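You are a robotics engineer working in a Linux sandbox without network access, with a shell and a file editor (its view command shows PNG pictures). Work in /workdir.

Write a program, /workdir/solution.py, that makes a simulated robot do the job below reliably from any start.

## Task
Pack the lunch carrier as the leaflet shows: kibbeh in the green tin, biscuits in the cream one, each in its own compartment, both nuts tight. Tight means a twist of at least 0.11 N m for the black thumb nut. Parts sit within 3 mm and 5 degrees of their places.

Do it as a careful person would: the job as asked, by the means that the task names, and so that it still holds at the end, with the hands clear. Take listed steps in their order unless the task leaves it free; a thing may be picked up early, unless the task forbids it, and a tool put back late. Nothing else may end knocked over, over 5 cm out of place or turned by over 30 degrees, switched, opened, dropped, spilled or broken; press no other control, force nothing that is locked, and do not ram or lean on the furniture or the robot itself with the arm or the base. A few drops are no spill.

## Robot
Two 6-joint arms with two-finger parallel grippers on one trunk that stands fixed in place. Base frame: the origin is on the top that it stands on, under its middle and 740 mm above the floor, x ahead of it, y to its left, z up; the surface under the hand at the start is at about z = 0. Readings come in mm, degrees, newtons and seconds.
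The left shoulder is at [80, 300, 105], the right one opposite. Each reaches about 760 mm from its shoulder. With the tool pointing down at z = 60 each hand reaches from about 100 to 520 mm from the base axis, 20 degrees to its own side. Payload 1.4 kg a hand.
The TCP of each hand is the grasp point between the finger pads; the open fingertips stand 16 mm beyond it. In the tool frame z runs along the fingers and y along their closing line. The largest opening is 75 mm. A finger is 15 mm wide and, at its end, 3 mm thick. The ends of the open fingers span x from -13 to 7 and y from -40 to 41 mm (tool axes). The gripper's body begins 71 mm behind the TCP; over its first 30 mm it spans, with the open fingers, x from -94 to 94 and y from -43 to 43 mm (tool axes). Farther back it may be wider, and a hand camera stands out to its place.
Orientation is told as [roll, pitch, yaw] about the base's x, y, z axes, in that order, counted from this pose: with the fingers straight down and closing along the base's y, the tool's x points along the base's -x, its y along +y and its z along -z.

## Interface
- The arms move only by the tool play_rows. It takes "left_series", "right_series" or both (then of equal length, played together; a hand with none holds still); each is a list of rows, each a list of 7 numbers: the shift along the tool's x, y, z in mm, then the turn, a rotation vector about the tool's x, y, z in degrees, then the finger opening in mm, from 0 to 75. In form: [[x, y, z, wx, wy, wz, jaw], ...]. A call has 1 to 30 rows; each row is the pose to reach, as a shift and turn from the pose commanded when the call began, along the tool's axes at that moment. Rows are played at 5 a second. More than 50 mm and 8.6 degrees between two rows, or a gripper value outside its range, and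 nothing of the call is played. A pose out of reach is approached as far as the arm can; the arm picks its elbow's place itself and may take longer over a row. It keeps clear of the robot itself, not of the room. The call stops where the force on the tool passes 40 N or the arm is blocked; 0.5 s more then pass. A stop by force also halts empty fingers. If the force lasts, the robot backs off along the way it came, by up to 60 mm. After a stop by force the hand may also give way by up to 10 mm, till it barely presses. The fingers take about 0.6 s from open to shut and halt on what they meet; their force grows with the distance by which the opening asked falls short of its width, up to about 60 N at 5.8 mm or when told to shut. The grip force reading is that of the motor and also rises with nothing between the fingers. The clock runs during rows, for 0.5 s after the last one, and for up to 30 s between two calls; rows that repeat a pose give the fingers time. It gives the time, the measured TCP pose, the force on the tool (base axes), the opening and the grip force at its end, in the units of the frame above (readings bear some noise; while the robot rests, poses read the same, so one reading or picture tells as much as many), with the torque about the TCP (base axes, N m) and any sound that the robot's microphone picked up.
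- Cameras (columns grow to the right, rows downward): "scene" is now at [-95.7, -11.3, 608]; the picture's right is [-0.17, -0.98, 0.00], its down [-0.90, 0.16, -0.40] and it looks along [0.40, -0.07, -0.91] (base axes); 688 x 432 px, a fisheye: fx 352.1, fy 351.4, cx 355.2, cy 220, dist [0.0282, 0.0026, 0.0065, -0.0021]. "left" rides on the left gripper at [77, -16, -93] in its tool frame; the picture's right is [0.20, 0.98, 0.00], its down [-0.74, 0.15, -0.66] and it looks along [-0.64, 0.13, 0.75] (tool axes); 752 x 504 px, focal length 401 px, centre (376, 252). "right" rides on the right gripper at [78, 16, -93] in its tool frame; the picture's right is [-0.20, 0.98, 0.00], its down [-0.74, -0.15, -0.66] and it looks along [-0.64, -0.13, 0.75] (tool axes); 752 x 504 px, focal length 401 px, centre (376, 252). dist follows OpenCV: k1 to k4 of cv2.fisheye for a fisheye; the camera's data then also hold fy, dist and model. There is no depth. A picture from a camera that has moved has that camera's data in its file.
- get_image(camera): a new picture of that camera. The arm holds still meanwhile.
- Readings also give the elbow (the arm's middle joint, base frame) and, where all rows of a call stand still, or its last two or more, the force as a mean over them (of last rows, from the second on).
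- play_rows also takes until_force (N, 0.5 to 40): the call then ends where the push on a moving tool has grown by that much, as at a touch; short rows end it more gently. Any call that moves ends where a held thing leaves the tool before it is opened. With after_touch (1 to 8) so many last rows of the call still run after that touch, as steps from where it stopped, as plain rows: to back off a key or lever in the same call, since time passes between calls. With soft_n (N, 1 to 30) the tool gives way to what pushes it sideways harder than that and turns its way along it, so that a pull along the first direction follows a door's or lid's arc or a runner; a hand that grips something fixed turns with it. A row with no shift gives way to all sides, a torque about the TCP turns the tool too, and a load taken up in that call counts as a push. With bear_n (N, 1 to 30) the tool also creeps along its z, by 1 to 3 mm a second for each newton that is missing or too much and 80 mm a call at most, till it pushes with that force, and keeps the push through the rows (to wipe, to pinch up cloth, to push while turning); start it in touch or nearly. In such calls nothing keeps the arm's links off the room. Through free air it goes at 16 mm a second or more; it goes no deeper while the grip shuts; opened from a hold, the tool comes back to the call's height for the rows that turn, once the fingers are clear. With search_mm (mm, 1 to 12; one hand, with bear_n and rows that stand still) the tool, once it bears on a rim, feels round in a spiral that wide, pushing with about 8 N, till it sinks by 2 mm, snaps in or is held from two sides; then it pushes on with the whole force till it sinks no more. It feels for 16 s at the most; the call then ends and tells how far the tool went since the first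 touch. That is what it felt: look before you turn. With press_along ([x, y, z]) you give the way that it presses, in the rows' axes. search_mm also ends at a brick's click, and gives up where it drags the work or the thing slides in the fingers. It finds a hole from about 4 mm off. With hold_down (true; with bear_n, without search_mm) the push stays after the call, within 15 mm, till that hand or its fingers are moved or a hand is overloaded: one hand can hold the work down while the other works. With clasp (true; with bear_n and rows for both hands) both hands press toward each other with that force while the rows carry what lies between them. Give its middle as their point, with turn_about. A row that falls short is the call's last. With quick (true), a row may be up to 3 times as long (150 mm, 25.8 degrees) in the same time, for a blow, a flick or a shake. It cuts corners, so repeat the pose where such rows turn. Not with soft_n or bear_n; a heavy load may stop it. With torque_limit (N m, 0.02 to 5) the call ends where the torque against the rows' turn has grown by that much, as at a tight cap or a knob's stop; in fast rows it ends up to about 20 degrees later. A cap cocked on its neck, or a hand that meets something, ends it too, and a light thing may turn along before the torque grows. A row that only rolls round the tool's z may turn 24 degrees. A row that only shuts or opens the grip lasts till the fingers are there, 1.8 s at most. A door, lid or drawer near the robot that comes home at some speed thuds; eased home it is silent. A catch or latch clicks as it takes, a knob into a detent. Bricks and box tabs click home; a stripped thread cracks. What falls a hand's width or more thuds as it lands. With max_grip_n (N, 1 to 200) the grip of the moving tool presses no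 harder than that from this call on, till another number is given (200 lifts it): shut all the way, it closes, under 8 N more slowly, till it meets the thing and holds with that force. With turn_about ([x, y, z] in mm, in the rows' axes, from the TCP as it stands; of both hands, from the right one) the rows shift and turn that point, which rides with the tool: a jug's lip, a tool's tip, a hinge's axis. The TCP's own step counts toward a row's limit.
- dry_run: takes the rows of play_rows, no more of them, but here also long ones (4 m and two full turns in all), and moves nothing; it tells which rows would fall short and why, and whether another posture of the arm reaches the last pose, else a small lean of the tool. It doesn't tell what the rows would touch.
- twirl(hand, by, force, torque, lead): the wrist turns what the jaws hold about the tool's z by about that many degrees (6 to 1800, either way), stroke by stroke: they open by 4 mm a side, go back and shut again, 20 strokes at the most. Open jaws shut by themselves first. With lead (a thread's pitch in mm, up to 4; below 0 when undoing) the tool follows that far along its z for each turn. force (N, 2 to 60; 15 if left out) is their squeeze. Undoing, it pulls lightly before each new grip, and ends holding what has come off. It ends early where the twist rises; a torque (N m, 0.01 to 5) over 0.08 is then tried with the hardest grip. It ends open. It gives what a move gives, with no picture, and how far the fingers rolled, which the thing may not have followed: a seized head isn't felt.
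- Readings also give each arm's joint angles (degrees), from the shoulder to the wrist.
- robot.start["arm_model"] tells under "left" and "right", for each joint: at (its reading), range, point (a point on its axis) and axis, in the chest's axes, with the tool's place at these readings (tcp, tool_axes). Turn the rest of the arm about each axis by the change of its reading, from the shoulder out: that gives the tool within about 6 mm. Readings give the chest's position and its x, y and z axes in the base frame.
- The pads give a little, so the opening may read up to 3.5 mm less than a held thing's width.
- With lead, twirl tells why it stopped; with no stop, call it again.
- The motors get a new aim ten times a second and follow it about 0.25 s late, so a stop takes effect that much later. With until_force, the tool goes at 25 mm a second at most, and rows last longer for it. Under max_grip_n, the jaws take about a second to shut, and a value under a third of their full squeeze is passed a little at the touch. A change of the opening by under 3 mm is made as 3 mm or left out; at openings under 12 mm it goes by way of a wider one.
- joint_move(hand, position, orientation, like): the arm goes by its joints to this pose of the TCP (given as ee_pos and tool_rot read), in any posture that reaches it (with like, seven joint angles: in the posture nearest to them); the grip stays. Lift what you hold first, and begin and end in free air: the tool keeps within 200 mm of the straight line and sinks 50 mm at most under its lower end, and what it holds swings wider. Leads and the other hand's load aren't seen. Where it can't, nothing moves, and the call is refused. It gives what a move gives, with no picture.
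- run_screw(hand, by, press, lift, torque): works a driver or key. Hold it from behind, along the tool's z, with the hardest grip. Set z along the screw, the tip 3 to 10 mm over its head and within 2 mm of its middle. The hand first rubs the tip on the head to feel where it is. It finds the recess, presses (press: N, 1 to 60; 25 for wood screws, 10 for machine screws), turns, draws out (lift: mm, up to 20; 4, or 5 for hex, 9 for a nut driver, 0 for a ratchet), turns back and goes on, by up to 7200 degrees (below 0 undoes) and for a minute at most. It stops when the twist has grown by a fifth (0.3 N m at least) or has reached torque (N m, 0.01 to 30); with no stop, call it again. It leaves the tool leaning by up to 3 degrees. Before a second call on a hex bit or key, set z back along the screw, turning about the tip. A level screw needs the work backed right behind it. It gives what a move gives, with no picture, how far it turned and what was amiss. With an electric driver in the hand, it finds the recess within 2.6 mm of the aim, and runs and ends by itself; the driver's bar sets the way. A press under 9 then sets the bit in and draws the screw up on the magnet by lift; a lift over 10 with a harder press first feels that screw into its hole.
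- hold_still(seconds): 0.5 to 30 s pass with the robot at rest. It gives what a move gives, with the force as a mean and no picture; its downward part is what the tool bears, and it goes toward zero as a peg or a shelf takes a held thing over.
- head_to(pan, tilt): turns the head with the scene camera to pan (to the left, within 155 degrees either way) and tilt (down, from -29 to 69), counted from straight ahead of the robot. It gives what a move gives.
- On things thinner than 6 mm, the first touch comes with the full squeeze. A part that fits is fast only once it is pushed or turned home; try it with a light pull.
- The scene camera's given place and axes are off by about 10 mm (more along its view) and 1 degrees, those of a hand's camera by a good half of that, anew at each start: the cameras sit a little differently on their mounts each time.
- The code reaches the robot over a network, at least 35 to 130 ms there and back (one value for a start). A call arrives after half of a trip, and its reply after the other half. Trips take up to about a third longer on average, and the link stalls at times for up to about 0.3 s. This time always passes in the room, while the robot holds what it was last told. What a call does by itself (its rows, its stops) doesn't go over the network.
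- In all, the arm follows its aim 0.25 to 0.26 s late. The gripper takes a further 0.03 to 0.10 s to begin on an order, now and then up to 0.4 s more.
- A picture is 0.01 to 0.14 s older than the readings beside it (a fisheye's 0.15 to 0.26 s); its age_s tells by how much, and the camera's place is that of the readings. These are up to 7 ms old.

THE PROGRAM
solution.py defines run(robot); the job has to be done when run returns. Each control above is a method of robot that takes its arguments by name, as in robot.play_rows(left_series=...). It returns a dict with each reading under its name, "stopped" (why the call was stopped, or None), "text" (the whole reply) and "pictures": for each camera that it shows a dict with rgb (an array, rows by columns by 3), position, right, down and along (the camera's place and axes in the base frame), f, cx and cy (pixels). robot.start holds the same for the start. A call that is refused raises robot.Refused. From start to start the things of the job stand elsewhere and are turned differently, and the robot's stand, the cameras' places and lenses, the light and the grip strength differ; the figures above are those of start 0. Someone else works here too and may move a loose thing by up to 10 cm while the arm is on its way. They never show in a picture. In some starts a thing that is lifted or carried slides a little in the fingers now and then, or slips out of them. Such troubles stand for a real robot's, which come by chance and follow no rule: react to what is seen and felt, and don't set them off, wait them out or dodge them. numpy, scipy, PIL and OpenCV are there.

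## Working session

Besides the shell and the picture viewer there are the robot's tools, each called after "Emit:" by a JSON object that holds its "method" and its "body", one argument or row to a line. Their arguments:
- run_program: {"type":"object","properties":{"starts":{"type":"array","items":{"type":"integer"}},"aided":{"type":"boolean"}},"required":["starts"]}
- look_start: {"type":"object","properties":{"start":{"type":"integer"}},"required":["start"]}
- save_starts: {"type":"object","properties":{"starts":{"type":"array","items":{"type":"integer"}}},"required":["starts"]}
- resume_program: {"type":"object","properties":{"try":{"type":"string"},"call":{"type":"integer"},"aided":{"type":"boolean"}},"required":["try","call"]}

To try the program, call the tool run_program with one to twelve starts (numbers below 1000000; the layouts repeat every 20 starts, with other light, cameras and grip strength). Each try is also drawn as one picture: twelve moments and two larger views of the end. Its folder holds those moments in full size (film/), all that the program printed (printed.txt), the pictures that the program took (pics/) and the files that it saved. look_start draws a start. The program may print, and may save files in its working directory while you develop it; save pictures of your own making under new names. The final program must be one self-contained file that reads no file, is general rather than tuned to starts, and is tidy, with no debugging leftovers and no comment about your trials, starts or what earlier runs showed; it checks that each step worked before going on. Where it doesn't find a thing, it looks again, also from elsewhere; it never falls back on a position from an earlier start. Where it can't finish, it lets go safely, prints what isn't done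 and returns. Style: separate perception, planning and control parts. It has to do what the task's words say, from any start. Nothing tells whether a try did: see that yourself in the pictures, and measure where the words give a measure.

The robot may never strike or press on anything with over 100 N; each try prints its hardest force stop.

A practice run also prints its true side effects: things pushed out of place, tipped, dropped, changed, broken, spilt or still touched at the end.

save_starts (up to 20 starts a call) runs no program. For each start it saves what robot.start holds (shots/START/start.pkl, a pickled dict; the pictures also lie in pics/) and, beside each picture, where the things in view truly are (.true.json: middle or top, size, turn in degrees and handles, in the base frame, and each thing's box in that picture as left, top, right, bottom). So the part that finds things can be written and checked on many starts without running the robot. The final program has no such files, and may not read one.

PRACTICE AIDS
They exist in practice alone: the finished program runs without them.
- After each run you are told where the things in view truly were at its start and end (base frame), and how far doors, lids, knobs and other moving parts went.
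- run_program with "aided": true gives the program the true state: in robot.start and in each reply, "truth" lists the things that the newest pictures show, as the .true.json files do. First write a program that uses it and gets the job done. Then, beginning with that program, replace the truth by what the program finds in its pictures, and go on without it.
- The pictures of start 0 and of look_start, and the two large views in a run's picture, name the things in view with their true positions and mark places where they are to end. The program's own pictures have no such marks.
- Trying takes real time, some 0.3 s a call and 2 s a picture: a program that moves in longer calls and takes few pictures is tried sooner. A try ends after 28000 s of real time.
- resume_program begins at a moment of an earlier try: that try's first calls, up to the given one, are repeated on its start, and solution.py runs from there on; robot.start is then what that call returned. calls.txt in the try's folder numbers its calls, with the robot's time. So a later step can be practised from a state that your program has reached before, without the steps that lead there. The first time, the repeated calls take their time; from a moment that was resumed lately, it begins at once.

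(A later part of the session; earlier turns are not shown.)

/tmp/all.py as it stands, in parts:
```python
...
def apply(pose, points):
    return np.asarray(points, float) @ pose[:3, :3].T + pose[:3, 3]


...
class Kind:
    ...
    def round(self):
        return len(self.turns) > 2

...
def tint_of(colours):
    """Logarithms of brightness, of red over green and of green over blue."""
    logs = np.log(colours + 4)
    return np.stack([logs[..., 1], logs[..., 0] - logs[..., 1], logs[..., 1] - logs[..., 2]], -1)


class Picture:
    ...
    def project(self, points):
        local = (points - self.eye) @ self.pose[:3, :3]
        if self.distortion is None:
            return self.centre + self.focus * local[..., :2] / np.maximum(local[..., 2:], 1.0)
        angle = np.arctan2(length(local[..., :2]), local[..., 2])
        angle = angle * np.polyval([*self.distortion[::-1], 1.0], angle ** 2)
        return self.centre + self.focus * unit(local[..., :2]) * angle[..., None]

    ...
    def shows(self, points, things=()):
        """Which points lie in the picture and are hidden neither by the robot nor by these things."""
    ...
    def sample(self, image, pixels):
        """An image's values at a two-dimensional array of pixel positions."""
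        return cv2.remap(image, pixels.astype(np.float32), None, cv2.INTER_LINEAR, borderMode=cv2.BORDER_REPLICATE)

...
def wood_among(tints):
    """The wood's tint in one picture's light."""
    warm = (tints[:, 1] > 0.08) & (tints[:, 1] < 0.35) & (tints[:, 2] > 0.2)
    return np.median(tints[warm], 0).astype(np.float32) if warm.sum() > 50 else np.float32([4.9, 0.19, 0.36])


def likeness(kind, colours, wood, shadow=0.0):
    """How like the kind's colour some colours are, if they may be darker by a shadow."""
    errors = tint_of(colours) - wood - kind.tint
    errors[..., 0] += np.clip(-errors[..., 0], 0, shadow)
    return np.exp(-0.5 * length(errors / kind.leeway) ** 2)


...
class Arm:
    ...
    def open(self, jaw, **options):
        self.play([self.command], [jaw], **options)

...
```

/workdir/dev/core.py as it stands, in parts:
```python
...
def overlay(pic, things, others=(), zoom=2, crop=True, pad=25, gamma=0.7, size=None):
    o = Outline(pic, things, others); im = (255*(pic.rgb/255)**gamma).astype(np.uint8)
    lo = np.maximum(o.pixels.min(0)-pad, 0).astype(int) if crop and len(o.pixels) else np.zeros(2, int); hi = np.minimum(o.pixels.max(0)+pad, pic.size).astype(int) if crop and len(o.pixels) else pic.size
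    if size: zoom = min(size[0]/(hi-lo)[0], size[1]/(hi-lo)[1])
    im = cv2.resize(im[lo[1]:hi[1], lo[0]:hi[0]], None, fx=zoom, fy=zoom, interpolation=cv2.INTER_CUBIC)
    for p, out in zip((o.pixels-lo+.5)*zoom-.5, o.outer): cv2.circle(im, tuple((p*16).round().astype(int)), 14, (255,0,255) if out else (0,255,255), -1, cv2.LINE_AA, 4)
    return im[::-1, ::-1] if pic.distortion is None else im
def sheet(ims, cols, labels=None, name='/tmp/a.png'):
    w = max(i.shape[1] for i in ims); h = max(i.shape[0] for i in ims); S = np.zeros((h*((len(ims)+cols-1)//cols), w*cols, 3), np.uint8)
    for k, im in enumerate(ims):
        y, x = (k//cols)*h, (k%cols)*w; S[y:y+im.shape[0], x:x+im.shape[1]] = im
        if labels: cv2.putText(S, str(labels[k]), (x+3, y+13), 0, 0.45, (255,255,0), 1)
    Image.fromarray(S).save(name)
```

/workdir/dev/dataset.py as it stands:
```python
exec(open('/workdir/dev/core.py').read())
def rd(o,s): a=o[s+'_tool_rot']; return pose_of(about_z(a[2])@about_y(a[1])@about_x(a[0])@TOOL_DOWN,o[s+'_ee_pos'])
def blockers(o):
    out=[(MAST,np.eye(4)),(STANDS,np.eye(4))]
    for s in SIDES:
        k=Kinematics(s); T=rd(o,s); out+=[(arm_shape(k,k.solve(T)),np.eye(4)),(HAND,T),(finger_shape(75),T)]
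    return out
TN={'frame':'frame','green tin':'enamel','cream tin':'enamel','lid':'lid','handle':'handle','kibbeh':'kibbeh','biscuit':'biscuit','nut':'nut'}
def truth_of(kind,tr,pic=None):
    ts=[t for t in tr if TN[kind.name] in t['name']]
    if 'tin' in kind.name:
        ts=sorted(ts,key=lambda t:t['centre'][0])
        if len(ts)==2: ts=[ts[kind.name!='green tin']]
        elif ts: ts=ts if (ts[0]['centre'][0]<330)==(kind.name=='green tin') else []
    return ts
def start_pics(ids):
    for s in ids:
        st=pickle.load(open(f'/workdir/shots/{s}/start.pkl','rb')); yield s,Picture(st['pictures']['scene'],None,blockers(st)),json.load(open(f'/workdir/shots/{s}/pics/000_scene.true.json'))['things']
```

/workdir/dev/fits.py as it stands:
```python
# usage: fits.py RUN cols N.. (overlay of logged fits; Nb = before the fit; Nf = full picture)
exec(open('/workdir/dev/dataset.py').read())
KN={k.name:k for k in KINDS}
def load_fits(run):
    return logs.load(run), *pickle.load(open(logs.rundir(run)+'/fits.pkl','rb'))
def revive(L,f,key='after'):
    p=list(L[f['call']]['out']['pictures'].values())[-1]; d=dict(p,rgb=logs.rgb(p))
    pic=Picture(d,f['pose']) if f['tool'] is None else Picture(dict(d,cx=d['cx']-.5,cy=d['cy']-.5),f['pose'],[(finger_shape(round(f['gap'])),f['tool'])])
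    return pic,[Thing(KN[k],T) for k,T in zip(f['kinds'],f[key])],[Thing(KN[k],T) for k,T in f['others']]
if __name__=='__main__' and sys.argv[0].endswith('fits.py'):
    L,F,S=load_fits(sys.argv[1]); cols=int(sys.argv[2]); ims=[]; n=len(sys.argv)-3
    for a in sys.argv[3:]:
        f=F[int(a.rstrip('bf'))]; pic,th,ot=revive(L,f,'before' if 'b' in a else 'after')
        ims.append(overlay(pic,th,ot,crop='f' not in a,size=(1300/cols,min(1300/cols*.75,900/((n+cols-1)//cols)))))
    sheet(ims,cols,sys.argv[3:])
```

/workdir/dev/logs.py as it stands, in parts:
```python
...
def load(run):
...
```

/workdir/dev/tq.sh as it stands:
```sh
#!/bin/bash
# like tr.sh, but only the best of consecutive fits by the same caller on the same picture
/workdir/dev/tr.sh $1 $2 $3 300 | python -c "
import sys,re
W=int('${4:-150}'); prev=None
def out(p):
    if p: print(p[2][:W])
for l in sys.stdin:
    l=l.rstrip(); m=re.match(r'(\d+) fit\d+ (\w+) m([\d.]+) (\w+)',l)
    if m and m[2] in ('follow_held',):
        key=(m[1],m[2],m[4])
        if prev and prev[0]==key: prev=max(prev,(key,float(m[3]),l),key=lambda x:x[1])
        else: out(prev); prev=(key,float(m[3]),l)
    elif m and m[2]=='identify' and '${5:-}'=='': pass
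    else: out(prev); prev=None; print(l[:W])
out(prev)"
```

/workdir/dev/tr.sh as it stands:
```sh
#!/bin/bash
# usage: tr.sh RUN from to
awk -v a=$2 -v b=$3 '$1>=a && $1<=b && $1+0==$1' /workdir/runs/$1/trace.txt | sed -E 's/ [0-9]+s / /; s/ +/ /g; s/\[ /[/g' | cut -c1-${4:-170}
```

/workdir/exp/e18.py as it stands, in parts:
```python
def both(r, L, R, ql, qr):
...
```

```bash
cd /workdir; python - <<'E'
import pickle,glob
for d in sorted(glob.glob('runs/03[345]*')):
    L=pickle.load(open(d+'/log.pkl','rb')); seq=[]; out=[]
    for i,l in enumerate(L):
        if l['call']!='play_rows' or 'out' not in l: continue
        k=[k for k in l['kw'] if 'series' in k][0]; s=k[:-7]; rows=l['kw'][k]; j=rows[-1][6]; o=l['out']
        still=max(abs(v) for v in rows[-1][:6])<1e-6
        if still and 28<j<35: seq.append((j,o[s+'_finger_gap'],o[s+'_finger_force'],o.get('heard')))
        elif seq and not still:
            out.append(' '.join(f'{a}:{b}/{c}'+('!' if h else '') for a,b,c,h in seq if c>0.25 or h)+f" >{o[s+'_finger_force']}"); seq=[]
    print(d[5:],' | '.join(out))
E
```

```text
033_start0 33.5:33.5/1.9 >2.1 | 32.5:32.3/0.8 32.0:32.5/0.8 31.5:32.1/3.7 >4.1 | 33.5:33.7/1.3 33.0:33.2/3.4 >3.3
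033_start13 33.5:33.6/1.2 33.0:33.3/3.1 >3.2 | 32.5:32.6/2.2 >1.0
033_start14 33.5:33.5/1.1 33.0:32.8/11.0 >11.3 | 32.0:32.4/3.1 >2.6 | 33.5:33.8/1.6 >1.7 | 33.0:32.8/0.3 32.0:32.4/3.6 >2.7 | 33.0:32.8/0.5 32.0:32.4/3.1 >3.0
033_start2 32.5:32.5/2.7 >2.6 | 32.5:32.6/1.0 32.0:32.3/3.9 >3.5 | 33.5:33.6/1.3 33.0:33.3/3.1 >3.8 | 33.5:33.6/1.4 33.0:33.3/4.1 >3.7 |  >0.0 |  >0.1 |  >0.0 |  >0.1 |  >0.1
033_start5 32.5:32.6/2.4 >2.4 | 32.5:32.6/1.3 32.0:32.6/4.1 >4.0 | 33.0:33.7/0.3 32.5:32.9/2.6 >2.0 | 33.0:33.3/1.1 32.5:32.9/3.8 >3.6 |  >0.1 |  >0.0
033_start8 33.5:33.4/2.0 >2.0 | 33.0:33.1/1.3 32.5:32.6/3.8 >3.4 | 34.0:33.8/0.6 33.0:33.3/2.3 >2.7 | 32.5:32.5/1.0 32.0:32.2/3.5 >3.2 | 33.5:33.6/1.0 33.0:33.3/3.5 >3.6 | 31.5:31.7/1.6 >2.1 |  >0.0 |  >0.0
034_start5 
035_start1 34.0:33.9/1.2 33.0:33.4/2.2 >2.5 | 32.5:32.5/2.1 >1.4 | 32.5:32.6/1.0 32.0:32.3/3.2 >3.9 | 33.5:33.4/0.9 33.0:33.1/2.8 >3.0 |  >0.0 |  >0.1
035_start10 32.5:32.8/2.6 >2.0 | 33.0:32.8/0.5 32.5:32.8/0.5 32.0:32.5/4.2 >3.6 | 34.0:33.9/0.8 33.5:33.9/0.4 33.0:33.3/2.6 >2.5 | 33.5:33.6/1.7 >1.2 |  >0.1 |  >0.0 |  >0.1
035_start11 33.5:33.6/1.4 33.0:33.3/3.8 >3.8 | 32.5:32.6/2.4 >2.5 | 34.0:33.8/0.9 33.0:33.3/2.7 >2.8 | 33.0:33.4/0.3 32.5:33.0/2.1 >3.2 |  >0.1 |  >0.0
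035_start12 32.5:32.4/2.2 >2.3 | 32.5:32.6/1.6 >0.8 | 33.0:32.8/0.6 32.5:32.8/0.6 32.0:32.4/4.0 >3.7 | 34.0:33.8/0.6 33.0:33.3/3.1 >2.6 |  >0.0 |  >0.0
035_start15 
035_start16 33.0:33.4/2.2 >2.8 | 32.5:32.6/1.9 >1.7 | 32.5:32.4/2.4 >2.2 | 33.0:32.8/0.9 32.5:32.8/0.6 32.0:32.4/3.7 >3.5 | 32.5:32.6/2.1 >1.1 | 33.0:32.8/0.8 32.5:32.0/10.9 >11.5 |  >0.0 |  >0.1
035_start17 
035_start18 32.5:32.5/2.2 >2.2 | 33.0:32.8/1.4 32.5:32.8/0.3 32.0:32.5/3.6 >3.7 | 34.0:33.8/1.3 33.5:33.8/0.8 33.0:33.3/2.2 >2.8 | 33.5:33.5/1.3 33.0:33.3/3.0 >3.1 |  >0.0 |  >0.0
035_start19 32.5:32.5/2.6 >2.4 | 33.5:33.5/0.6 33.0:32.5/10.0 >10.3 | 32.5:32.5/0.8 32.0:32.5/3.4 >3.8 | 32.5:32.5/1.5 >1.1 |  >0.0 |  >0.1 |  >0.0
035_start3 33.0:32.6/1.2 32.0:32.4/3.1 >0.1 | 34.0:33.8/0.5 33.5:33.8/1.0 33.0:33.4/2.8 >2.7 | 34.5:34.3/0.3 33.5:33.6/0.5 33.0:33.1/2.5 >2.5 | 33.5:33.6/1.8 >2.0 | 32.5:32.6/2.1 >1.8 |  >0.1 |  >0.0
035_start4 32.5:32.5/2.4 >3.0 | 33.0:32.8/0.9 32.5:32.8/0.8 32.0:32.5/3.3 >3.3 | 33.0:32.8/1.4 32.5:31.9/0.0! >0.0 | 33.0:33.3/1.9 >1.6
035_start9 32.5:32.6/0.5 32.0:32.0/3.2 >3.1 | 33.5:33.5/1.4 33.0:32.8/11.2 >11.1 | 32.0:32.4/3.1 >3.0 | 33.0:33.1/1.8 >2.5 | 32.5:32.8/2.1 >2.4 | 33.0:33.1/2.6 >2.4 | 32.5:32.6/2.2 >2.2 |  >0.0 |  >0.1
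```

```bash
cd /workdir; python - <<'E'
import pickle,glob,collections
import numpy as np
A=collections.defaultdict(list)
for d in sorted(glob.glob('runs/03[35]*')):
    L=pickle.load(open(d+'/log.pkl','rb')); prev=None; rows_=[]
    for i,l in enumerate(L):
        if l['call']!='play_rows' or 'out' not in l: continue
        k=[k for k in l['kw'] if 'series' in k][0]; s=k[:-7]; rows=l['kw'][k]; j=rows[-1][6]; o=l['out']
        still=max(abs(v) for v in rows[-1][:6])<1e-6
        if still and 28<j<39:
            if o[s+'_finger_force']<0.3: A[j].append(o[s+'_finger_gap'])
            rows_.append(f"{j}:{o[s+'_finger_gap']}/{o[s+'_finger_force']}")
            if 8<o[s+'_finger_force']<14: print(d[5:],i,' '.join(rows_[-8:]))
for j in sorted(A):
    v=np.array(A[j]); h=collections.Counter(np.round(v,1)); print(j,len(v),sorted(h.items()))
E
```

```text
033_start14 435 38.5:38.2/0.0 34.5:34.2/0.0 38.5:38.2/0.0 34.0:34.2/0.1 38.5:38.2/0.0 33.5:33.5/1.1 38.5:38.5/0.1 33.0:32.8/11.0
035_start16 737 38.5:38.6/0.0 34.0:33.6/0.0 38.5:38.6/0.1 33.5:33.6/0.1 38.5:38.6/0.1 33.0:32.8/0.8 38.5:38.8/0.1 32.5:32.0/10.9
035_start19 678 38.5:38.4/0.1 34.5:34.4/0.0 38.5:38.4/0.0 34.0:34.4/0.1 38.5:38.4/0.0 33.5:33.5/0.6 38.5:38.4/0.0 33.0:32.5/10.0
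035_start9 574 38.5:38.2/0.1 34.5:34.0/0.1 38.5:38.2/0.1 34.0:34.0/0.1 38.5:38.2/0.0 33.5:33.5/1.4 38.5:38.3/0.0 33.0:32.8/11.2
30.0 15 [(np.float64(29.4), 1), (np.float64(29.5), 1), (np.float64(29.6), 1), (np.float64(29.7), 1), (np.float64(29.8), 7), (np.float64(29.9), 1), (np.float64(30.0), 1), (np.float64(30.1), 1), (np.float64(30.4), 1)]
30.5 1 [(np.float64(31.1), 1)]
30.9 1 [(np.float64(31.0), 1)]
31.0 1 [(np.float64(31.1), 1)]
31.5 1 [(np.float64(31.9), 1)]
32.0 2 [(np.float64(31.9), 1), (np.float64(32.2), 1)]
32.5 7 [(np.float64(31.9), 1), (np.float64(32.2), 1), (np.float64(32.8), 4), (np.float64(32.9), 1)]
33.0 28 [(np.float64(32.8), 2), (np.float64(32.9), 3), (np.float64(33.0), 2), (np.float64(33.1), 5), (np.float64(33.2), 1), (np.float64(33.3), 6), (np.float64(33.4), 5), (np.float64(33.5), 3), (np.float64(33.7), 1)]
33.5 50 [(np.float64(32.9), 2), (np.float64(33.0), 2), (np.float64(33.1), 5), (np.float64(33.2), 1), (np.float64(33.3), 6), (np.float64(33.4), 6), (np.float64(33.5), 4), (np.float64(33.6), 6), (np.float64(33.7), 5), (np.float64(33.8), 7), (np.float64(33.9), 3), (np.float64(34.0), 3)]
34.0 76 [(np.float64(33.4), 1), (np.float64(33.5), 2), (np.float64(33.6), 9), (np.float64(33.7), 6), (np.float64(33.8), 12), (np.float64(33.9), 2), (np.float64(34.0), 6), (np.float64(34.1), 6), (np.float64(34.2), 13), (np.float64(34.3), 4), (np.float64(34.4), 12), (np.float64(34.6), 3)]
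34.5 69 [(np.float64(33.9), 1), (np.float64(34.0), 5), (np.float64(34.1), 5), (np.float64(34.2), 13), (np.float64(34.3), 3), (np.float64(34.4), 13), (np.float64(34.6), 12), (np.float64(34.7), 11), (np.float64(34.8), 1), (np.float64(34.9), 2), (np.float64(35.0), 1), (np.float64(35.1), 2)]
36.0 168 [(np.float64(35.5), 4), (np.float64(35.6), 60), (np.float64(35.7), 3), (np.float64(35.8), 3), (np.float64(35.9), 2), (np.float64(36.0), 4), (np.float64(36.1), 31), (np.float64(36.2), 24), (np.float64(36.3), 12), (np.float64(36.4), 16), (np.float64(36.5), 6), (np.float64(36.6), 3)]
38.0 2 [(np.float64(37.5), 1), (np.float64(37.7), 1)]
38.5 340 [(np.float64(38.0), 11), (np.float64(38.1), 42), (np.float64(38.2), 57), (np.float64(38.3), 11), (np.float64(38.4), 61), (np.float64(38.5), 34), (np.float64(38.6), 46), (np.float64(38.7), 29), (np.float64(38.8), 4), (np.float64(38.9), 45)]
```

```bash
cd /workdir; grep -n "set_down\|TROUBLE\|search\|give_up" runs/035_start15/trace.txt | cut -c1-130 | head -40
```

```text
50:158 277s set_down 
150:340 629s TROUBLE advance Trouble('the kibbeh has moved')
166:355 703s TROUBLE advance Trouble('the kibbeh has moved')
175:365 739s TROUBLE advance Trouble('the kibbeh has moved')
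194:391 807s set_down 
267:458 1095s TROUBLE advance Trouble('the kibbeh is not where it was')
271:462 1122s search kibbeh
333:562 1695s search_carrier kibbeh
335:566 1717s ERROR search_carrier TypeError("can't multiply sequence by non-int of type 'numpy.bool'")
337:    self.lookout.search(kind)
342:  File "solution.py", line 1923, in search
343:    self.search_carrier(kind)
348:  File "solution.py", line 1912, in search_carrier
```

```bash
cd /workdir; grep -n "set_down\|TROUBLE\|search\|give_up" runs/035_start17/trace.txt | cut -c1-130 | head -40
```

```text
150:307 508s set_down 
162:325 534s TROUBLE advance Trouble('the kibbeh is not where it was')
166:329 546s search kibbeh
244:414 973s TROUBLE advance Trouble('the kibbeh has moved')
253:422 992s TROUBLE advance Trouble('the kibbeh is not where it was')
257:426 1003s search kibbeh
333:531 1552s search_carrier kibbeh
335:535 1571s ERROR search_carrier TypeError("can't multiply sequence by non-int of type 'numpy.bool'")
337:    self.lookout.search(kind)
342:  File "solution.py", line 1923, in search
343:    self.search_carrier(kind)
348:  File "solution.py", line 1912, in search_carrier
```

```bash
cd /workdir; dev/tq.sh 035_start17 280 430 150 x | cut -c1-140 | awk '!/identify/ || /kibbeh/' | head -60
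```

```text
283 fit253 measure m0.78 frame err[-0.4 0.2 -0.2] y-0.2 t0.8/0 kibbeh err[-0.4 0.4 0.4] t0.7/0
283 accept True [0. 0. 0.3 -0.6 -0.2 -0.1]
284 advance kibbeh
284 choose right lean15 cost1.4 at[117.6 6. 19. ]
289 fit254 identify m0.75 kibbeh err[-4.4 2.6 -2.3] t1.5/91
289 fit255 identify m0.90 kibbeh err[-2.8 2.8 -0.5] t88.5/91
289 choose right lean15 cost1.0 at[116.2 7.8 15.5]
292 fit267 follow m0.85 kibbeh err[-2.8 2.8 0.2] t88.5/91
303 descend left 1.8 err[-0.4 -0.2 1.8 0.1 -0.2 0. ]
304 grip jaw0 gap31.0 f6.0
307 fit268 follow_held m0.82 kibbeh err[-2.8 2.5 0.3] t88.4/91
307 set_down
310 fit269 follow_held m0.95 kibbeh err[-3.2 6.4 -1.3] t88.4/90
319 descend left 0.9 err[-0.1 0.2 0.9 0.1 0.1 0. ]
322 advance kibbeh
322 choose right lean30 cost1.9 at[89.2 75. 18.8]
325 fit270 identify m0.63 kibbeh err[-2.3 5.8 -0.7] t2.0/91
325 fit271 identify m0.85 kibbeh err[-1.5 4.7 0.4] t89.8/91
325 TROUBLE advance Trouble('the kibbeh is not where it was')
325 recover Trouble('the kibbeh is not where it was')
329 take_stock cream tin err[1.6 1.9 -1.5] y0.3 t0.4/0; lid err[-1.2 -0.3 -4.1] t1.0/0; handle err[-2. 0.1 -1.3] y-0.3 t0.2/0; biscuit err[-
329 advance kibbeh
329 search kibbeh
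354 fit405 identify m0.63 kibbeh err[-1.6 0.8 -0.1] t0.5/91
354 fit406 identify m0.61 kibbeh err[223.6 -329.3 -0.1] t0.1/91
362 fit463 identify m0.47 kibbeh err[443.5 223.5 -6.7] t0.8/0
383 fit608 identify m0.51 kibbeh err[-2.1 1.4 3.4] t3.0/91
406 fit708 identify m0.71 kibbeh err[-1.6 0. 0.7] t1.2/91
406 advance kibbeh
406 choose right lean24 cost5.1 at[90.4 69. 16.7]
411 fit715 identify m0.61 kibbeh err[-3.1 4.9 0.2] t2.1/91
411 fit716 identify m0.58 kibbeh err[0.5 -1. 5.5] t89.7/91
411 choose right lean24 cost4.6 at[88.9 73.9 16.2]
414 fit740 follow m0.53 kibbeh err[-2.6 4.2 1. ] t1.5/91
414 TROUBLE advance Trouble('the kibbeh has moved')
414 recover Trouble('the kibbeh has moved')
418 take_stock cream tin err[1.6 1.9 -1.5] y0.3 t0.4/0; lid err[-1.2 -0.3 -4.1] t1.0/0; handle err[-2. 0.1 -1.3] y-0.3 t0.2/0; biscuit err[-
418 advance kibbeh
418 choose right lean24 cost5.3 at[88.9 73.9 16.2]
422 fit742 identify m0.62 kibbeh err[-3.6 5.5 -1.4] t2.6/91
422 fit743 identify m0.83 kibbeh err[-2.7 4.3 -0.2] t90.7/91
422 TROUBLE advance Trouble('the kibbeh is not where it was')
422 recover Trouble('the kibbeh is not where it was')
426 take_stock cream tin err[1.6 1.9 -1.5] y0.3 t0.4/0; lid err[-1.2 -0.3 -4.1] t1.0/0; handle err[-2. 0.1 -1.3] y-0.3 t0.2/0; biscuit err[-
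426 advance kibbeh
426 search kibbeh
```

```bash
cd /workdir; python dev/fits.py 035_start17 2 271 271f 743 740; python - <<'E'
import sys; sys.argv=['x']
exec(open('/workdir/dev/fits.py').read())
for run,ns in (('035_start17',(255,271,743,740,708)),):
    L,F,S=load_fits(run)
    for n in ns:
        pic,th,ot=revive(L,F[n]); t=th[0]
        pts=apply(t.pose,t.kind.patch); pts=pts[pic.shows(pts)]
        col=np.median(pic.sample(pic.rgb,pic.project(pts)[None])[0],0); wood=wood_among(tint_of(pic.rgb[::6,::6].reshape(-1,3)))
        print(n,col,wood,(tint_of(col)-wood).round(2),likeness(t.kind,col,wood,1.0))
E
```

```text
255 [33.18 12.77  4.58] [4.51 0.1  0.28] [-1.69  0.7   0.39] 0.016892851813277536
271 [20.11  4.81  1.98] [4.13 0.12 0.36] [-1.95  0.88  0.03] 0.0009792468201586632
743 [22.14  5.59  2.02] [4.08 0.12 0.37] [-1.82  0.88  0.1 ] 0.0010572766005856808
740 [17.62  4.    1.59] [4.04 0.12 0.36] [-1.96  0.87  0.  ] 0.001322703985237417
708 [154.86  96.65  68.52] [5.19 0.13 0.32] [-0.58  0.33  0.01] 0.6209421621194353
```

View /tmp/a.png

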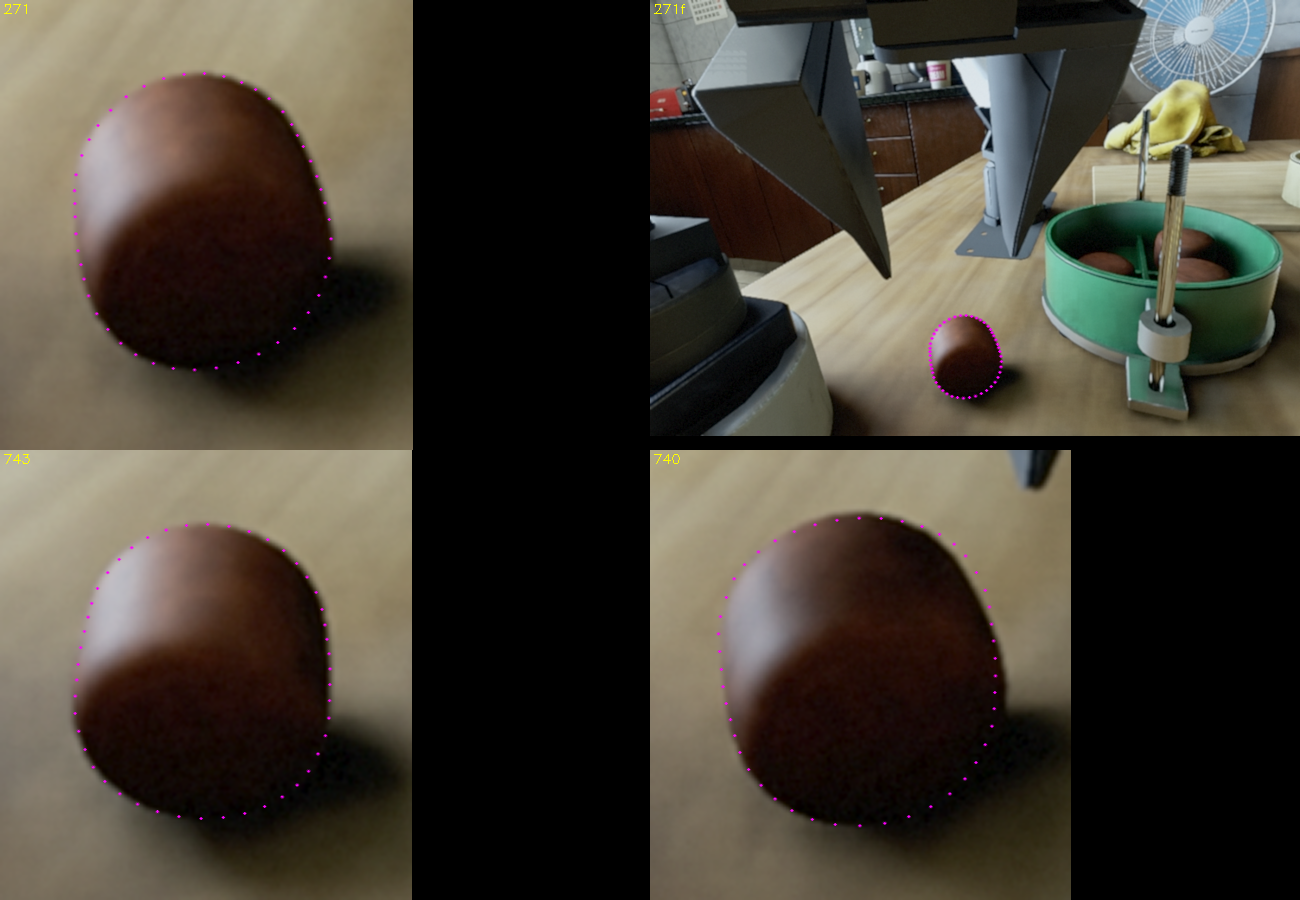

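```bash
cd /workdir; dev/tq.sh 035_start15 135 182 150 x | cut -c1-140 | awk '!/identify/ || /kibbeh/' | head -24; echo; dev/tq.sh 035_start15 328 460 150 x | cut -c1-140 | awk '!/identify/ || /kibbeh/' | grep -v take_stock | head -90
```

```text
135 advance kibbeh
135 choose right lean12 cost3.4 at[149.3 -32.5 18. ]
139 fit106 identify m0.51 kibbeh err[1.4 1. -2.5] t1.6/123
139 fit107 identify m0.72 kibbeh err[-1. 0.9 -1.5] t86.1/123
139 choose right lean0 cost2.1 at[155. -31.1 15.5]
142 fit135 follow m0.54 kibbeh err[-2.8 -0.9 -3.1] t85.3/123
154 descend left -1.0 err[-0.6 0.1 -1. -0.1 -0.1 0.2]
155 grip jaw0 gap32.6 f5.6
158 fit136 follow_held m0.43 kibbeh err[2.5 0.6 -6.8] t85.1/123
158 set_down
161 fit137 follow_held m0.41 kibbeh err[-2.6 2.4 -8.2] t86.1/122
171 descend left -0.3 err[0.4 0.3 -0.3 0.2 0.3 0.1]
174 advance kibbeh
174 choose right lean12 cost3.3 at[375. -53.7 17.8]
177 fit138 identify m0.96 kibbeh err[0.2 -2. -1.9] t0.9/0
177 fit139 identify m0.70 kibbeh err[-0.9 -2.8 -0.2] t90.9/0
177 choose right lean12 cost3.0 at[375.2 -55. 19.1]
180 fit165 follow m0.93 kibbeh err[-0.5 -1.4 -2.5] t1.6/0

329 fit252 measure m0.69 frame err[1.5 -0.5 1.1] y0.3 t0.5/0 kibbeh err[0.2 -1.4 1.4] t0.2/0
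329 accept True [0. 0. 2.1 -0.8 0.5 0. ]
330 advance kibbeh
330 choose left lean30 cost2.7 at[190.9 -2.5 17.6]
333 fit253 identify m0.63 kibbeh err[9.1 -8.7 -5.5] t0.3/123
333 fit254 identify m0.52 kibbeh err[5.6 -7. -1.5] t90.7/123
333 choose right lean12 cost4.6 at[202.1 -13.7 11.5]
333 advance kibbeh
333 choose right lean12 cost4.6 at[202.1 -13.7 11.5]
337 fit289 identify m0.47 kibbeh err[1.9 -6. 1.1] t0.8/123
337 fit290 identify m0.59 kibbeh err[5.4 -12.7 11.5] t89.6/123
337 choose right lean15 cost1.9 at[198.4 -17.7 28.5]
340 fit327 follow m0.21 kibbeh err[5. -14.1 11.4] t89.6/123
340 TROUBLE advance Trouble('the kibbeh has moved')
340 recover Trouble('the kibbeh has moved')
343 advance kibbeh
343 choose left lean15 cost1.9 at[198.4 -17.7 28.5]
347 fit329 identify m0.58 kibbeh err[2.1 -1.8 8.7] t1.5/123
347 fit330 identify m0.62 kibbeh err[0.5 -2.2 5.6] t87.7/123
347 choose right lean24 cost4.4 at[195.1 -6.8 25.7]
347 advance kibbeh
347 choose right lean24 cost4.4 at[195.1 -6.8 25.7]
352 fit346 identify m0.52 kibbeh err[6.9 1.7 -7.7] t0.6/123
352 fit347 identify m0.69 kibbeh err[7.4 4.2 -9.7] t90.0/123
352 choose right lean30 cost2.0 at[200.4 -0.8 7.3]
355 fit380 follow m0.41 kibbeh err[8.2 2.4 -9. ] t89.6/123
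355 TROUBLE advance Trouble('the kibbeh has moved')
355 recover Trouble('the kibbeh has moved')
358 advance kibbeh
358 choose left lean30 cost2.3 at[200.4 -0.8 7.3]
362 fit382 identify m0.46 kibbeh err[0.4 0.1 -4.4] t1.5/123
362 fit383 identify m0.58 kibbeh err[2.4 -0.5 10.9] t91.1/123
362 choose left lean15 cost1.6 at[195.4 -5.5 27.9]
365 fit398 follow m0.44 kibbeh err[4.4 -0.5 10.1] t89.9/123
365 TROUBLE advance Trouble('the kibbeh has moved')
365 recover Trouble('the kibbeh has moved')
369 advance kibbeh
369 choose left lean15 cost2.0 at[195.4 -5.5 27.9]
372 fit400 identify m0.52 kibbeh err[2.2 -0. -1. ] t3.9/123
372 fit401 identify m0.74 kibbeh err[2.1 -0.3 0.6] t88.3/123
372 choose left lean30 cost2.0 at[195.1 -5.3 17.6]
375 fit423 follow m0.57 kibbeh err[4.3 -0.2 -0.3] t88.8/123
387 descend left 1.5 err[-0.4 0.2 1.5 -0.1 0.1 0. ]
388 grip jaw0 gap33.0 f7.1
391 fit424 follow_held m0.54 kibbeh err[10. -1. -1.7] t89.0/126
391 set_down
394 fit425 follow_held m0.50 kibbeh err[3. -10.2 -6.4] t103.2/128
403 descend left -0.5 err[0.1 0.8 -0.5 -0. 0.1 0.1]
406 advance kibbeh
406 choose right lean38 cost2.9 at[152.4 103.6 18.3]
411 fit427 identify m0.57 kibbeh err[-0.7 11. -6. ] t90.2/123
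411 choose left lean0 cost2.4 at[150.3 123. 11. ]
411 advance kibbeh
411 choose left lean0 cost2.4 at[150.3 123. 11. ]
416 fit447 identify m0.56 kibbeh err[0.7 -4.8 -6.6] t0.7/123
416 fit448 identify m0.78 kibbeh err[0.6 -1.3 1. ] t91.4/123
416 choose right lean0 cost2.4 at[151.6 110.7 18. ]
416 advance kibbeh
416 choose right lean0 cost2.4 at[151.6 110.7 18. ]
421 fit479 identify m0.55 kibbeh err[1.5 -0. 4.4] t5.8/123
421 fit480 identify m0.64 kibbeh err[-0.7 1.1 -0.7] t87.7/123
421 choose left lean0 cost1.9 at[150.3 113.1 16.3]
421 advance kibbeh
421 choose left lean0 cost1.9 at[150.3 113.1 16.3]
427 fit519 identify m0.64 kibbeh err[2.1 -1.1 4.7] t4.7/123
427 fit520 identify m0.64 kibbeh err[0.1 -1.6 0.5] t86.1/123
427 choose right lean12 cost4.5 at[153.1 110.9 21.7]
427 advance kibbeh
427 choose right lean12 cost4.5 at[153.1 110.9 21.7]
433 fit538 identify m0.73 kibbeh err[-0.8 1.3 0.2] t88.0/123
433 choose left lean0 cost1.7 at[150.2 113.3 17.2]
433 advance kibbeh
433 choose left lean0 cost1.7 at[150.2 113.3 17.2]
439 fit573 identify m0.53 kibbeh err[2. -1.2 4.4] t5.4/123
439 fit574 identify m0.54 kibbeh err[-0.4 -1.6 1.7] t87.3/123
439 choose right lean12 cost4.5 at[153. 110.8 21.4]
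439 advance kibbeh
439 choose right lean12 cost4.5 at[153. 110.8 21.4]
445 fit600 identify m0.45 kibbeh err[-4.5 1. 3.4] t0.1/123
445 fit601 identify m0.73 kibbeh err[-0.7 1.7 -0.2] t87.7/123
445 choose left lean0 cost1.6 at[150.3 113.7 16.8]
445 recover Trouble('the kibbeh gets no nearer to its seat')
448 advance kibbeh
448 choose left lean0 cost1.7 at[150.3 113.7 16.8]
452 fit638 identify m0.52 kibbeh err[1.3 -0.9 2.7] t5.6/123
452 fit639 identify m0.62 kibbeh err[0.2 -1.6 1.6] t85.8/123
452 choose right lean15 cost2.9 at[151.2 110.4 18.6]
452 advance kibbeh
452 choose right lean15 cost2.9 at[151.2 110.4 18.6]
458 fit666 identify m0.69 kibbeh err[-2.2 0.8 -2.7] t4.2/123
```

```bash
cd /workdir; python dev/fits.py 035_start15 4 107 135 254 290 330 347 401 448 480 538 574 601
```

```text
(no output)
```

View /tmp/a.png

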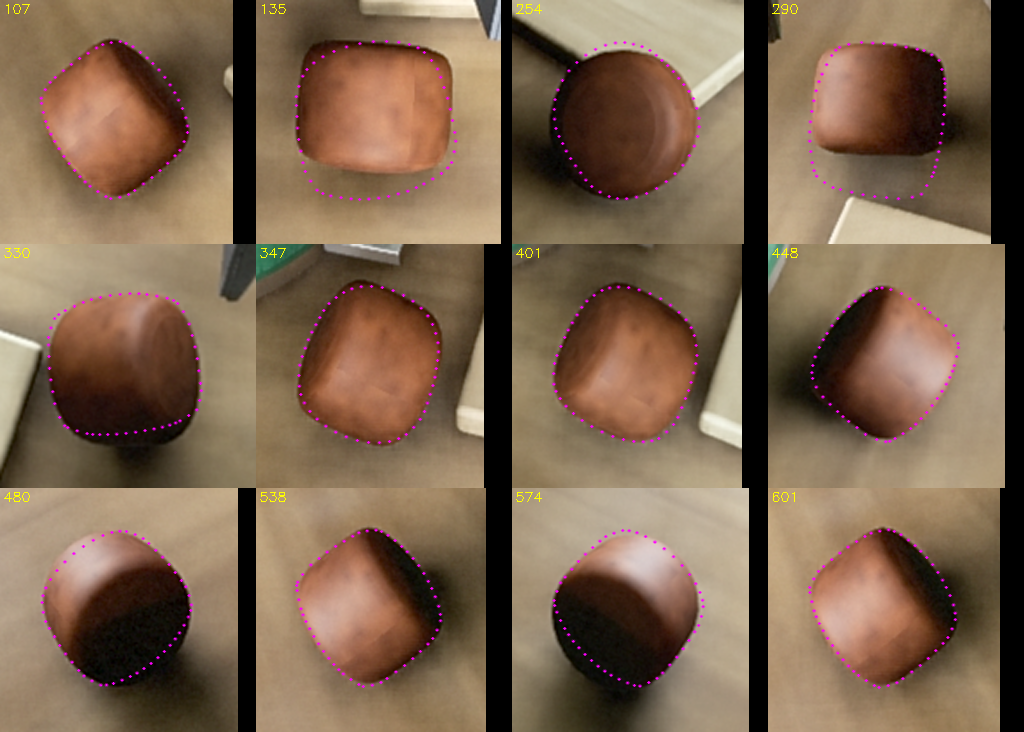

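```bash
cd /workdir; dev/tq.sh 035_start3 476 540 150 x | cut -c1-140 | head -30; python dev/fits.py 035_start3 2 358f 388f
```

```text
477 fit357 measure m0.71 frame err[2.7 -0.2 1.5] y0.0 t0.5/0 kibbeh err[2.5 0.3 2.6] t0.9/0
477 accept True [0. 0. 1.2 0.2 -0.6 0.1]
478 advance cream tin
478 choose left lean11 cost2.1 at[370.4 163.6 28.1]
481 fit358 follow m0.80 cream tin err[3. 1.4 -0.5] y-0.2 t0.4/0
481 fit365 identify m0.49 handle err[375. 777.4 -5.7] y11.2 t4.8/0
481 fit366 identify m0.45 handle err[383. 784.5 -6.9] y0.9 t2.3/0
481 fit367 identify m0.48 handle err[378.1 782.9 -5.4] y20.0 t7.0/0
481 choose left lean12 cost2.3 at[371.9 164.3 27.7]
484 fit388 follow m0.69 cream tin err[2.2 0.1 -0.6] y89.6 t0.5/0
499 descend left -0.8 err[0.4 1.2 -0.8 -0.3 -0.4 0.1]
500 grip jaw0 gap2.4 f51.4
503 fit389 follow_held m0.62 cream tin err[1.7 -0.1 0. ] y89.3 t0.8/0
503 seat [0. 0. 48.] heading-90
506 fit397 follow_held m0.59 cream tin err[4. 0.7 2. ] y89.4 t0.3/1
506 fit405 measure m0.48 frame err[2. -0.8 0.4] y0.6 t0.9/0 kibbeh err[2.4 -2. -0.1] t0.9/0
509 descend left -1.5 err[-0.4 -0.8 -1.5 -0.3 0. -0.2]
511 fit406 follow_held m0.59 cream tin err[2.9 -0.3 2. ] y89.6 t0.7/1
511 fit414 measure m0.52 frame err[1.8 -0.7 1. ] y0.4 t0.5/0 kibbeh err[1.9 -2. 0.6] t0.5/0
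519 descend left 1.1 err[0.4 -0.2 1.1 -0.4 -0.2 0. ]
521 fit415 follow_held m0.59 cream tin err[4.1 1.1 1.1] y-89.6 t0.7/1
521 fit423 measure m0.49 frame err[2.3 -1.1 0.7] y0.5 t0.9/0 kibbeh err[2.6 -2.3 0.1] t0.9/0
536 descend left 1.8 err[-0.5 -1. 1.8 -0. -0. -0.1]
540 fit424 measure m0.68 frame err[1.8 -0.5 0.9] y0.5 t0.6/0 cream tin err[2.8 -0.3 1.9] y89.3 t0.6/0
540 accept True [-0.2 -1. 1. -0.9 0.7 -0.1]
```

View /tmp/a.png

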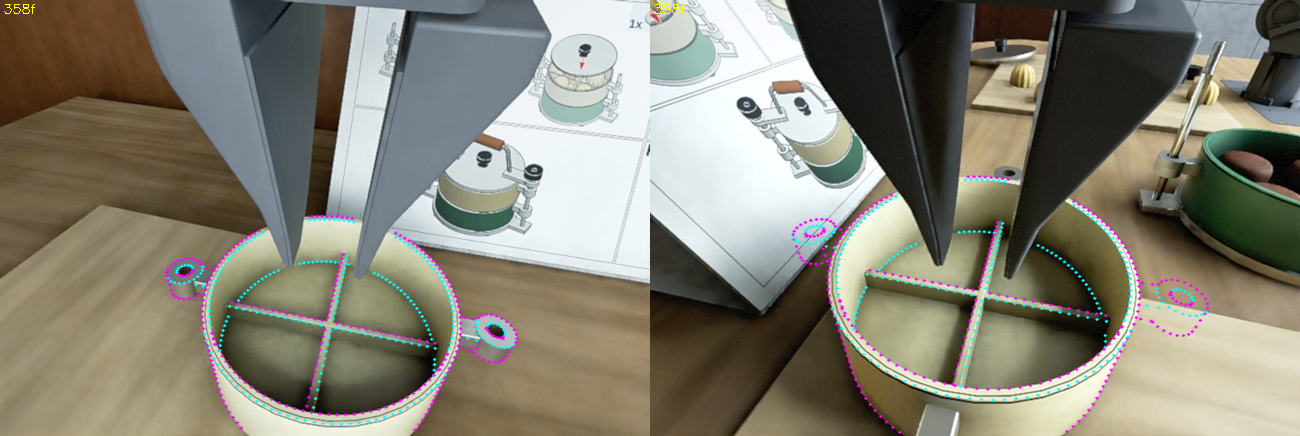

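```bash
cd /workdir; python dev/relerr.py 035 nut,handle 2>/dev/null | cut -c1-150; grep -n "advance nut" runs/035_start1/trace.txt runs/035_start11/trace.txt | head -20
```

```text
1 ('handle', 40.0, np.float64(60.0)) 3 rel [-0.9  2.5  0.6  0. ] sd [0.4 0.3 0.2 0.2] held [-0.3 -0.3  2.8] frame [ 1.4 -2.6  2.3]
1 ('nut', 10.0, np.float64(50.0)) 31 rel [ 2.7 -0.1 -1.5  0. ] sd [0.6 0.6 1.1 0. ] held [ 3.9  1.3 -0.1] frame [1.2 1.6 1.1]
1 ('nut', 20.0, np.float64(50.0)) 45 rel [ 2.7 -0.  -1.7  0. ] sd [0.6 0.5 0.6 0. ] held [ 3.   1.9 -0.1] frame [0.2 1.9 1.6]
3 ('handle', 20.0, np.float64(40.0)) 16 rel [-1.3  1.  -0.   3.5] sd [0.6 0.3 0.2 0.6] held [3.2 2.  1.8] frame [4.6 1.  1.8]
3 ('handle', 30.0, np.float64(40.0)) 28 rel [-0.7  0.7 -0.1  4. ] sd [0.6 0.3 0.3 0.5] held [3.7 1.8 1.7] frame [4.2 1.  1.8]
3 ('handle', 30.0, np.float64(50.0)) 42 rel [-1.1  0.8  0.   4.2] sd [0.5 0.3 0.4 0.5] held [3.2 1.8 1.9] frame [4.5 1.  1.9]
3 ('handle', 40.0, np.float64(50.0)) 20 rel [-1.4  0.6 -0.3  5.1] sd [0.4 0.3 0.3 0.6] held [3.1 1.7 1.7] frame [4.6 1.1 2.1]
9 ('handle', 20.0, np.float64(50.0)) 8 rel [-4.1  0.   2.1  0.6] sd [0.9 0.3 1.1 0.3] held [-2.7  3.4  1.6] frame [ 1.3  3.4 -0.5]
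9 ('handle', 30.0, np.float64(50.0)) 28 rel [-4.   0.   1.6  0. ] sd [0.5 0.3 0.3 0.3] held [-2.6  3.6  1.1] frame [ 1.3  3.5 -0.6]
10 ('handle', 40.0, np.float64(60.0)) 13 rel [-2.1  1.8  0.6 -1.1] sd [0.3 0.3 0.3 0.3] held [1.9 1.7 1.3] frame [4.  0.  0.6]
10 ('handle', 50.0, np.float64(60.0)) 2 rel [-2.2  2.1  0.5 -1.1] sd [0.3 0.2 0.1 0.3] held [1.8 1.8 1.1] frame [ 3.9 -0.2  0.6]
10 ('handle', 50.0, np.float64(70.0)) 13 rel [-2.2  1.8  0.7 -1.1] sd [0.4 0.2 0.4 0.3] held [1.8 1.  1.2] frame [ 3.8 -0.8  0.5]
10 ('handle', 20.0, np.float64(50.0)) 5 rel [-1.3  1.2  1.2 -0.8] sd [0.3 0.4 0.3 0.3] held [2.7 1.8 1.9] frame [4.  0.7 0.8]
10 ('handle', 30.0, np.float64(50.0)) 15 rel [-1.5  1.3  1.2 -1. ] sd [0.3 0.3 0.3 0.3] held [2.1 1.1 2.1] frame [ 3.6 -0.4  0.8]
10 ('handle', 30.0, np.float64(60.0)) 2 rel [-2.   1.4  1.1 -0.9] sd [0.2 0.2 0.2 0.3] held [1.8 1.2 1.9] frame [ 3.7 -0.2  0.8]
11 ('handle', 20.0, np.float64(50.0)) 4 rel [-0.9 -0.7  0.1 -0.7] sd [0.2 0.4 0.2 0.2] held [-1.7 -1.2  1.4] frame [-0.9 -0.4  1.3]
11 ('nut', 10.0, np.float64(20.0)) 2 rel [ 1.1  0.3 -4.1  0. ] sd [0.3 0.2 0.4 0. ] held [-0.5  0.9 -2.4] frame [-1.6  0.6  1.7]
12 ('handle', 40.0, np.float64(60.0)) 6 rel [-2.2  0.4  1.4  0.3] sd [0.3 0.3 0.3 0.2] held [-0.1  1.9  1. ] frame [ 2.   1.6 -0.5]
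12 ('handle', 50.0, np.float64(60.0)) 1 rel [-1.9  0.3  0.8 -0. ] sd [0. 0. 0. 0.] held [0.  2.6 0.4] frame [ 2.   2.2 -0.5]
12 ('handle', 50.0, np.float64(70.0)) 2 rel [-2.4  0.   0.8  0.3] sd [0.  0.4 0.2 0.3] held [-0.2  2.1  0.6] frame [ 2.1  2.1 -0.2]
12 ('nut', 10.0, np.float64(50.0)) 6 rel [ 2.   0.9 -1.   0. ] sd [0.3 0.3 0.3 0. ] held [ 3.5  2.3 -1.4] frame [ 1.5  1.5 -0.4]
12 ('nut', 30.0, np.float64(60.0)) 2 rel [ 0.7 -1.  -0.8  0. ] sd [0.2 0.3 0.  0. ] held [ 2.7 -0.6 -0.9] frame [ 2.   0.4 -0.1]
16 ('handle', 10.0, np.float64(40.0)) 3 rel [-2.6 -1.   1.6 -0.6] sd [0.2 0.4 0.4 0. ] held [-1.  -2.2  1.3] frame [ 1.4 -1.1 -0.5]
16 ('handle', 20.0, np.float64(40.0)) 9 rel [-2.6 -0.7  1.9 -0.7] sd [0.4 0.5 0.3 0.6] held [-1.2 -1.9  1.5] frame [ 1.3 -1.2 -0.5]
16 ('handle', 20.0, np.float64(50.0)) 6 rel [-2.2 -1.2  1.3  0.9] sd [0.5 0.4 0.3 0.5] held [-0.6 -2.1  0.8] frame [ 1.7 -0.7 -0.4]
16 ('nut', 20.0, np.float64(50.0)) 4 rel [ 1.7 -0.3 -1.   0. ] sd [0.5 0.2 0.5 0. ] held [ 4.2 -0.4 -1. ] frame [ 2.7 -0.2  0.2]
16 ('nut', 10.0, np.float64(50.0)) 12 rel [ 2.  -0.2 -1.6  0. ] sd [0.4 0.3 0.3 0. ] held [ 4.  -0.3 -1.1] frame [ 2.  -0.   0.4]
18 ('handle', 40.0, np.float64(60.0)) 3 rel [-0.5  0.7  0.4 -0.6] sd [0.3 0.  0.2 0.2] held [-0.4  1.4  1.4] frame [0.4 0.7 1.1]
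18 ('nut', 30.0, np.float64(60.0)) 47 rel [ 3.9 -0.2 -0.7  0. ] sd [0.5 0.6 0.5 0. ] held [ 3.5 -0.2  0.5] frame [-0.2 -0.3  1.3]
18 ('nut', 20.0, np.float64(60.0)) 5 rel [ 3.9  1.  -1.3  0. ] sd [0.3 0.5 0.2 0. ] held [ 3.4 -0.3  0.8] frame [-0.4 -1.3  2. ]
19 ('handle', 20.0, np.float64(50.0)) 4 rel [-2.1 -0.6  0.4 -0.9] sd [0.3 0.3 0.2 0.1] held [-0.4 -1.6  1.9] frame [ 1.8 -1.3  1.4]
19 ('nut', 20.0, np.float64(50.0)) 3 rel [ 0.4 -0.3 -1.1  0. ] sd [0.4 0.2 0.3 0. ] held [ 2.5  1.2 -0.4] frame [2.  1.5 0.5]
19 ('nut', 10.0, np.float64(50.0)) 1 rel [ 0.4 -0.9 -1.2  0. ] sd [0. 0. 0. 0.] held [ 2.8 -0.4 -0.6] frame [2.4 0.5 0.6]
19 ('nut', 20.0, np.float64(60.0)) 2 rel [ 1.1 -0.6 -1.5  0. ] sd [0.3 0.1 0.4 0. ] held [ 3.1 -1.   0.4] frame [ 2.1 -0.4  1.8]
runs/035_start1/trace.txt:385:826 1300s advance nut
runs/035_start1/trace.txt:438:937 1402s advance nut
runs/035_start1/trace.txt:486:1025 1474s advance nut
runs/035_start1/trace.txt:527:1118 1550s advance nut
runs/035_start1/trace.txt:568:1205 1621s advance nut
runs/035_start1/trace.txt:616:1296 1697s advance nut
runs/035_start1/trace.txt:660:1399 1783s advance nut
runs/035_start11/trace.txt:325:746 1039s advance nut
```

```bash
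cd /workdir
python - <<'E'
import pickle
for s in (1,9,10,16):
    F,S=pickle.load(open(f'runs/035_start{s}/fits.pkl','rb'))
    print(s,[(i,f['call']) for i,f in enumerate(F) if f['who']=='measure' and f['others'] and f['others'][0][0]=='handle'][:8])
E
```

```text
1 [(605, 801), (614, 805), (623, 816)]
9 [(645, 927), (654, 932), (659, 942), (668, 951), (670, 957), (679, 962), (688, 968), (697, 973)]
10 [(441, 701), (450, 706), (459, 716), (468, 722), (477, 732), (479, 736), (488, 745), (490, 749)]
16 [(511, 831), (513, 836), (515, 846), (517, 850), (519, 861), (521, 864), (523, 869), (525, 879)]
```

```bash
cd /workdir; cat > dev/both.py <<'E'
# usage: both.py cols RUN:N.. (overlay of a measure fit together with the held thing)
import sys; ARGS=sys.argv[1:]; sys.argv=['x']
exec(open('/workdir/dev/fits.py').read())
cols=int(ARGS[0]); ims=[]
for a in ARGS[1:]:
    run,n=a.split(':'); L,F,S=load_fits(run); pic,th,ot=revive(L,F[int(n)])
    ims.append(overlay(pic,th+ot,[],crop=False,size=(1400/cols,1400/cols*.67)))
sheet(ims,cols,ARGS[1:])
E
python dev/both.py 2 035_start1:623 035_start9:659 035_start10:459 035_start16:515
```

```text
(no output)
```

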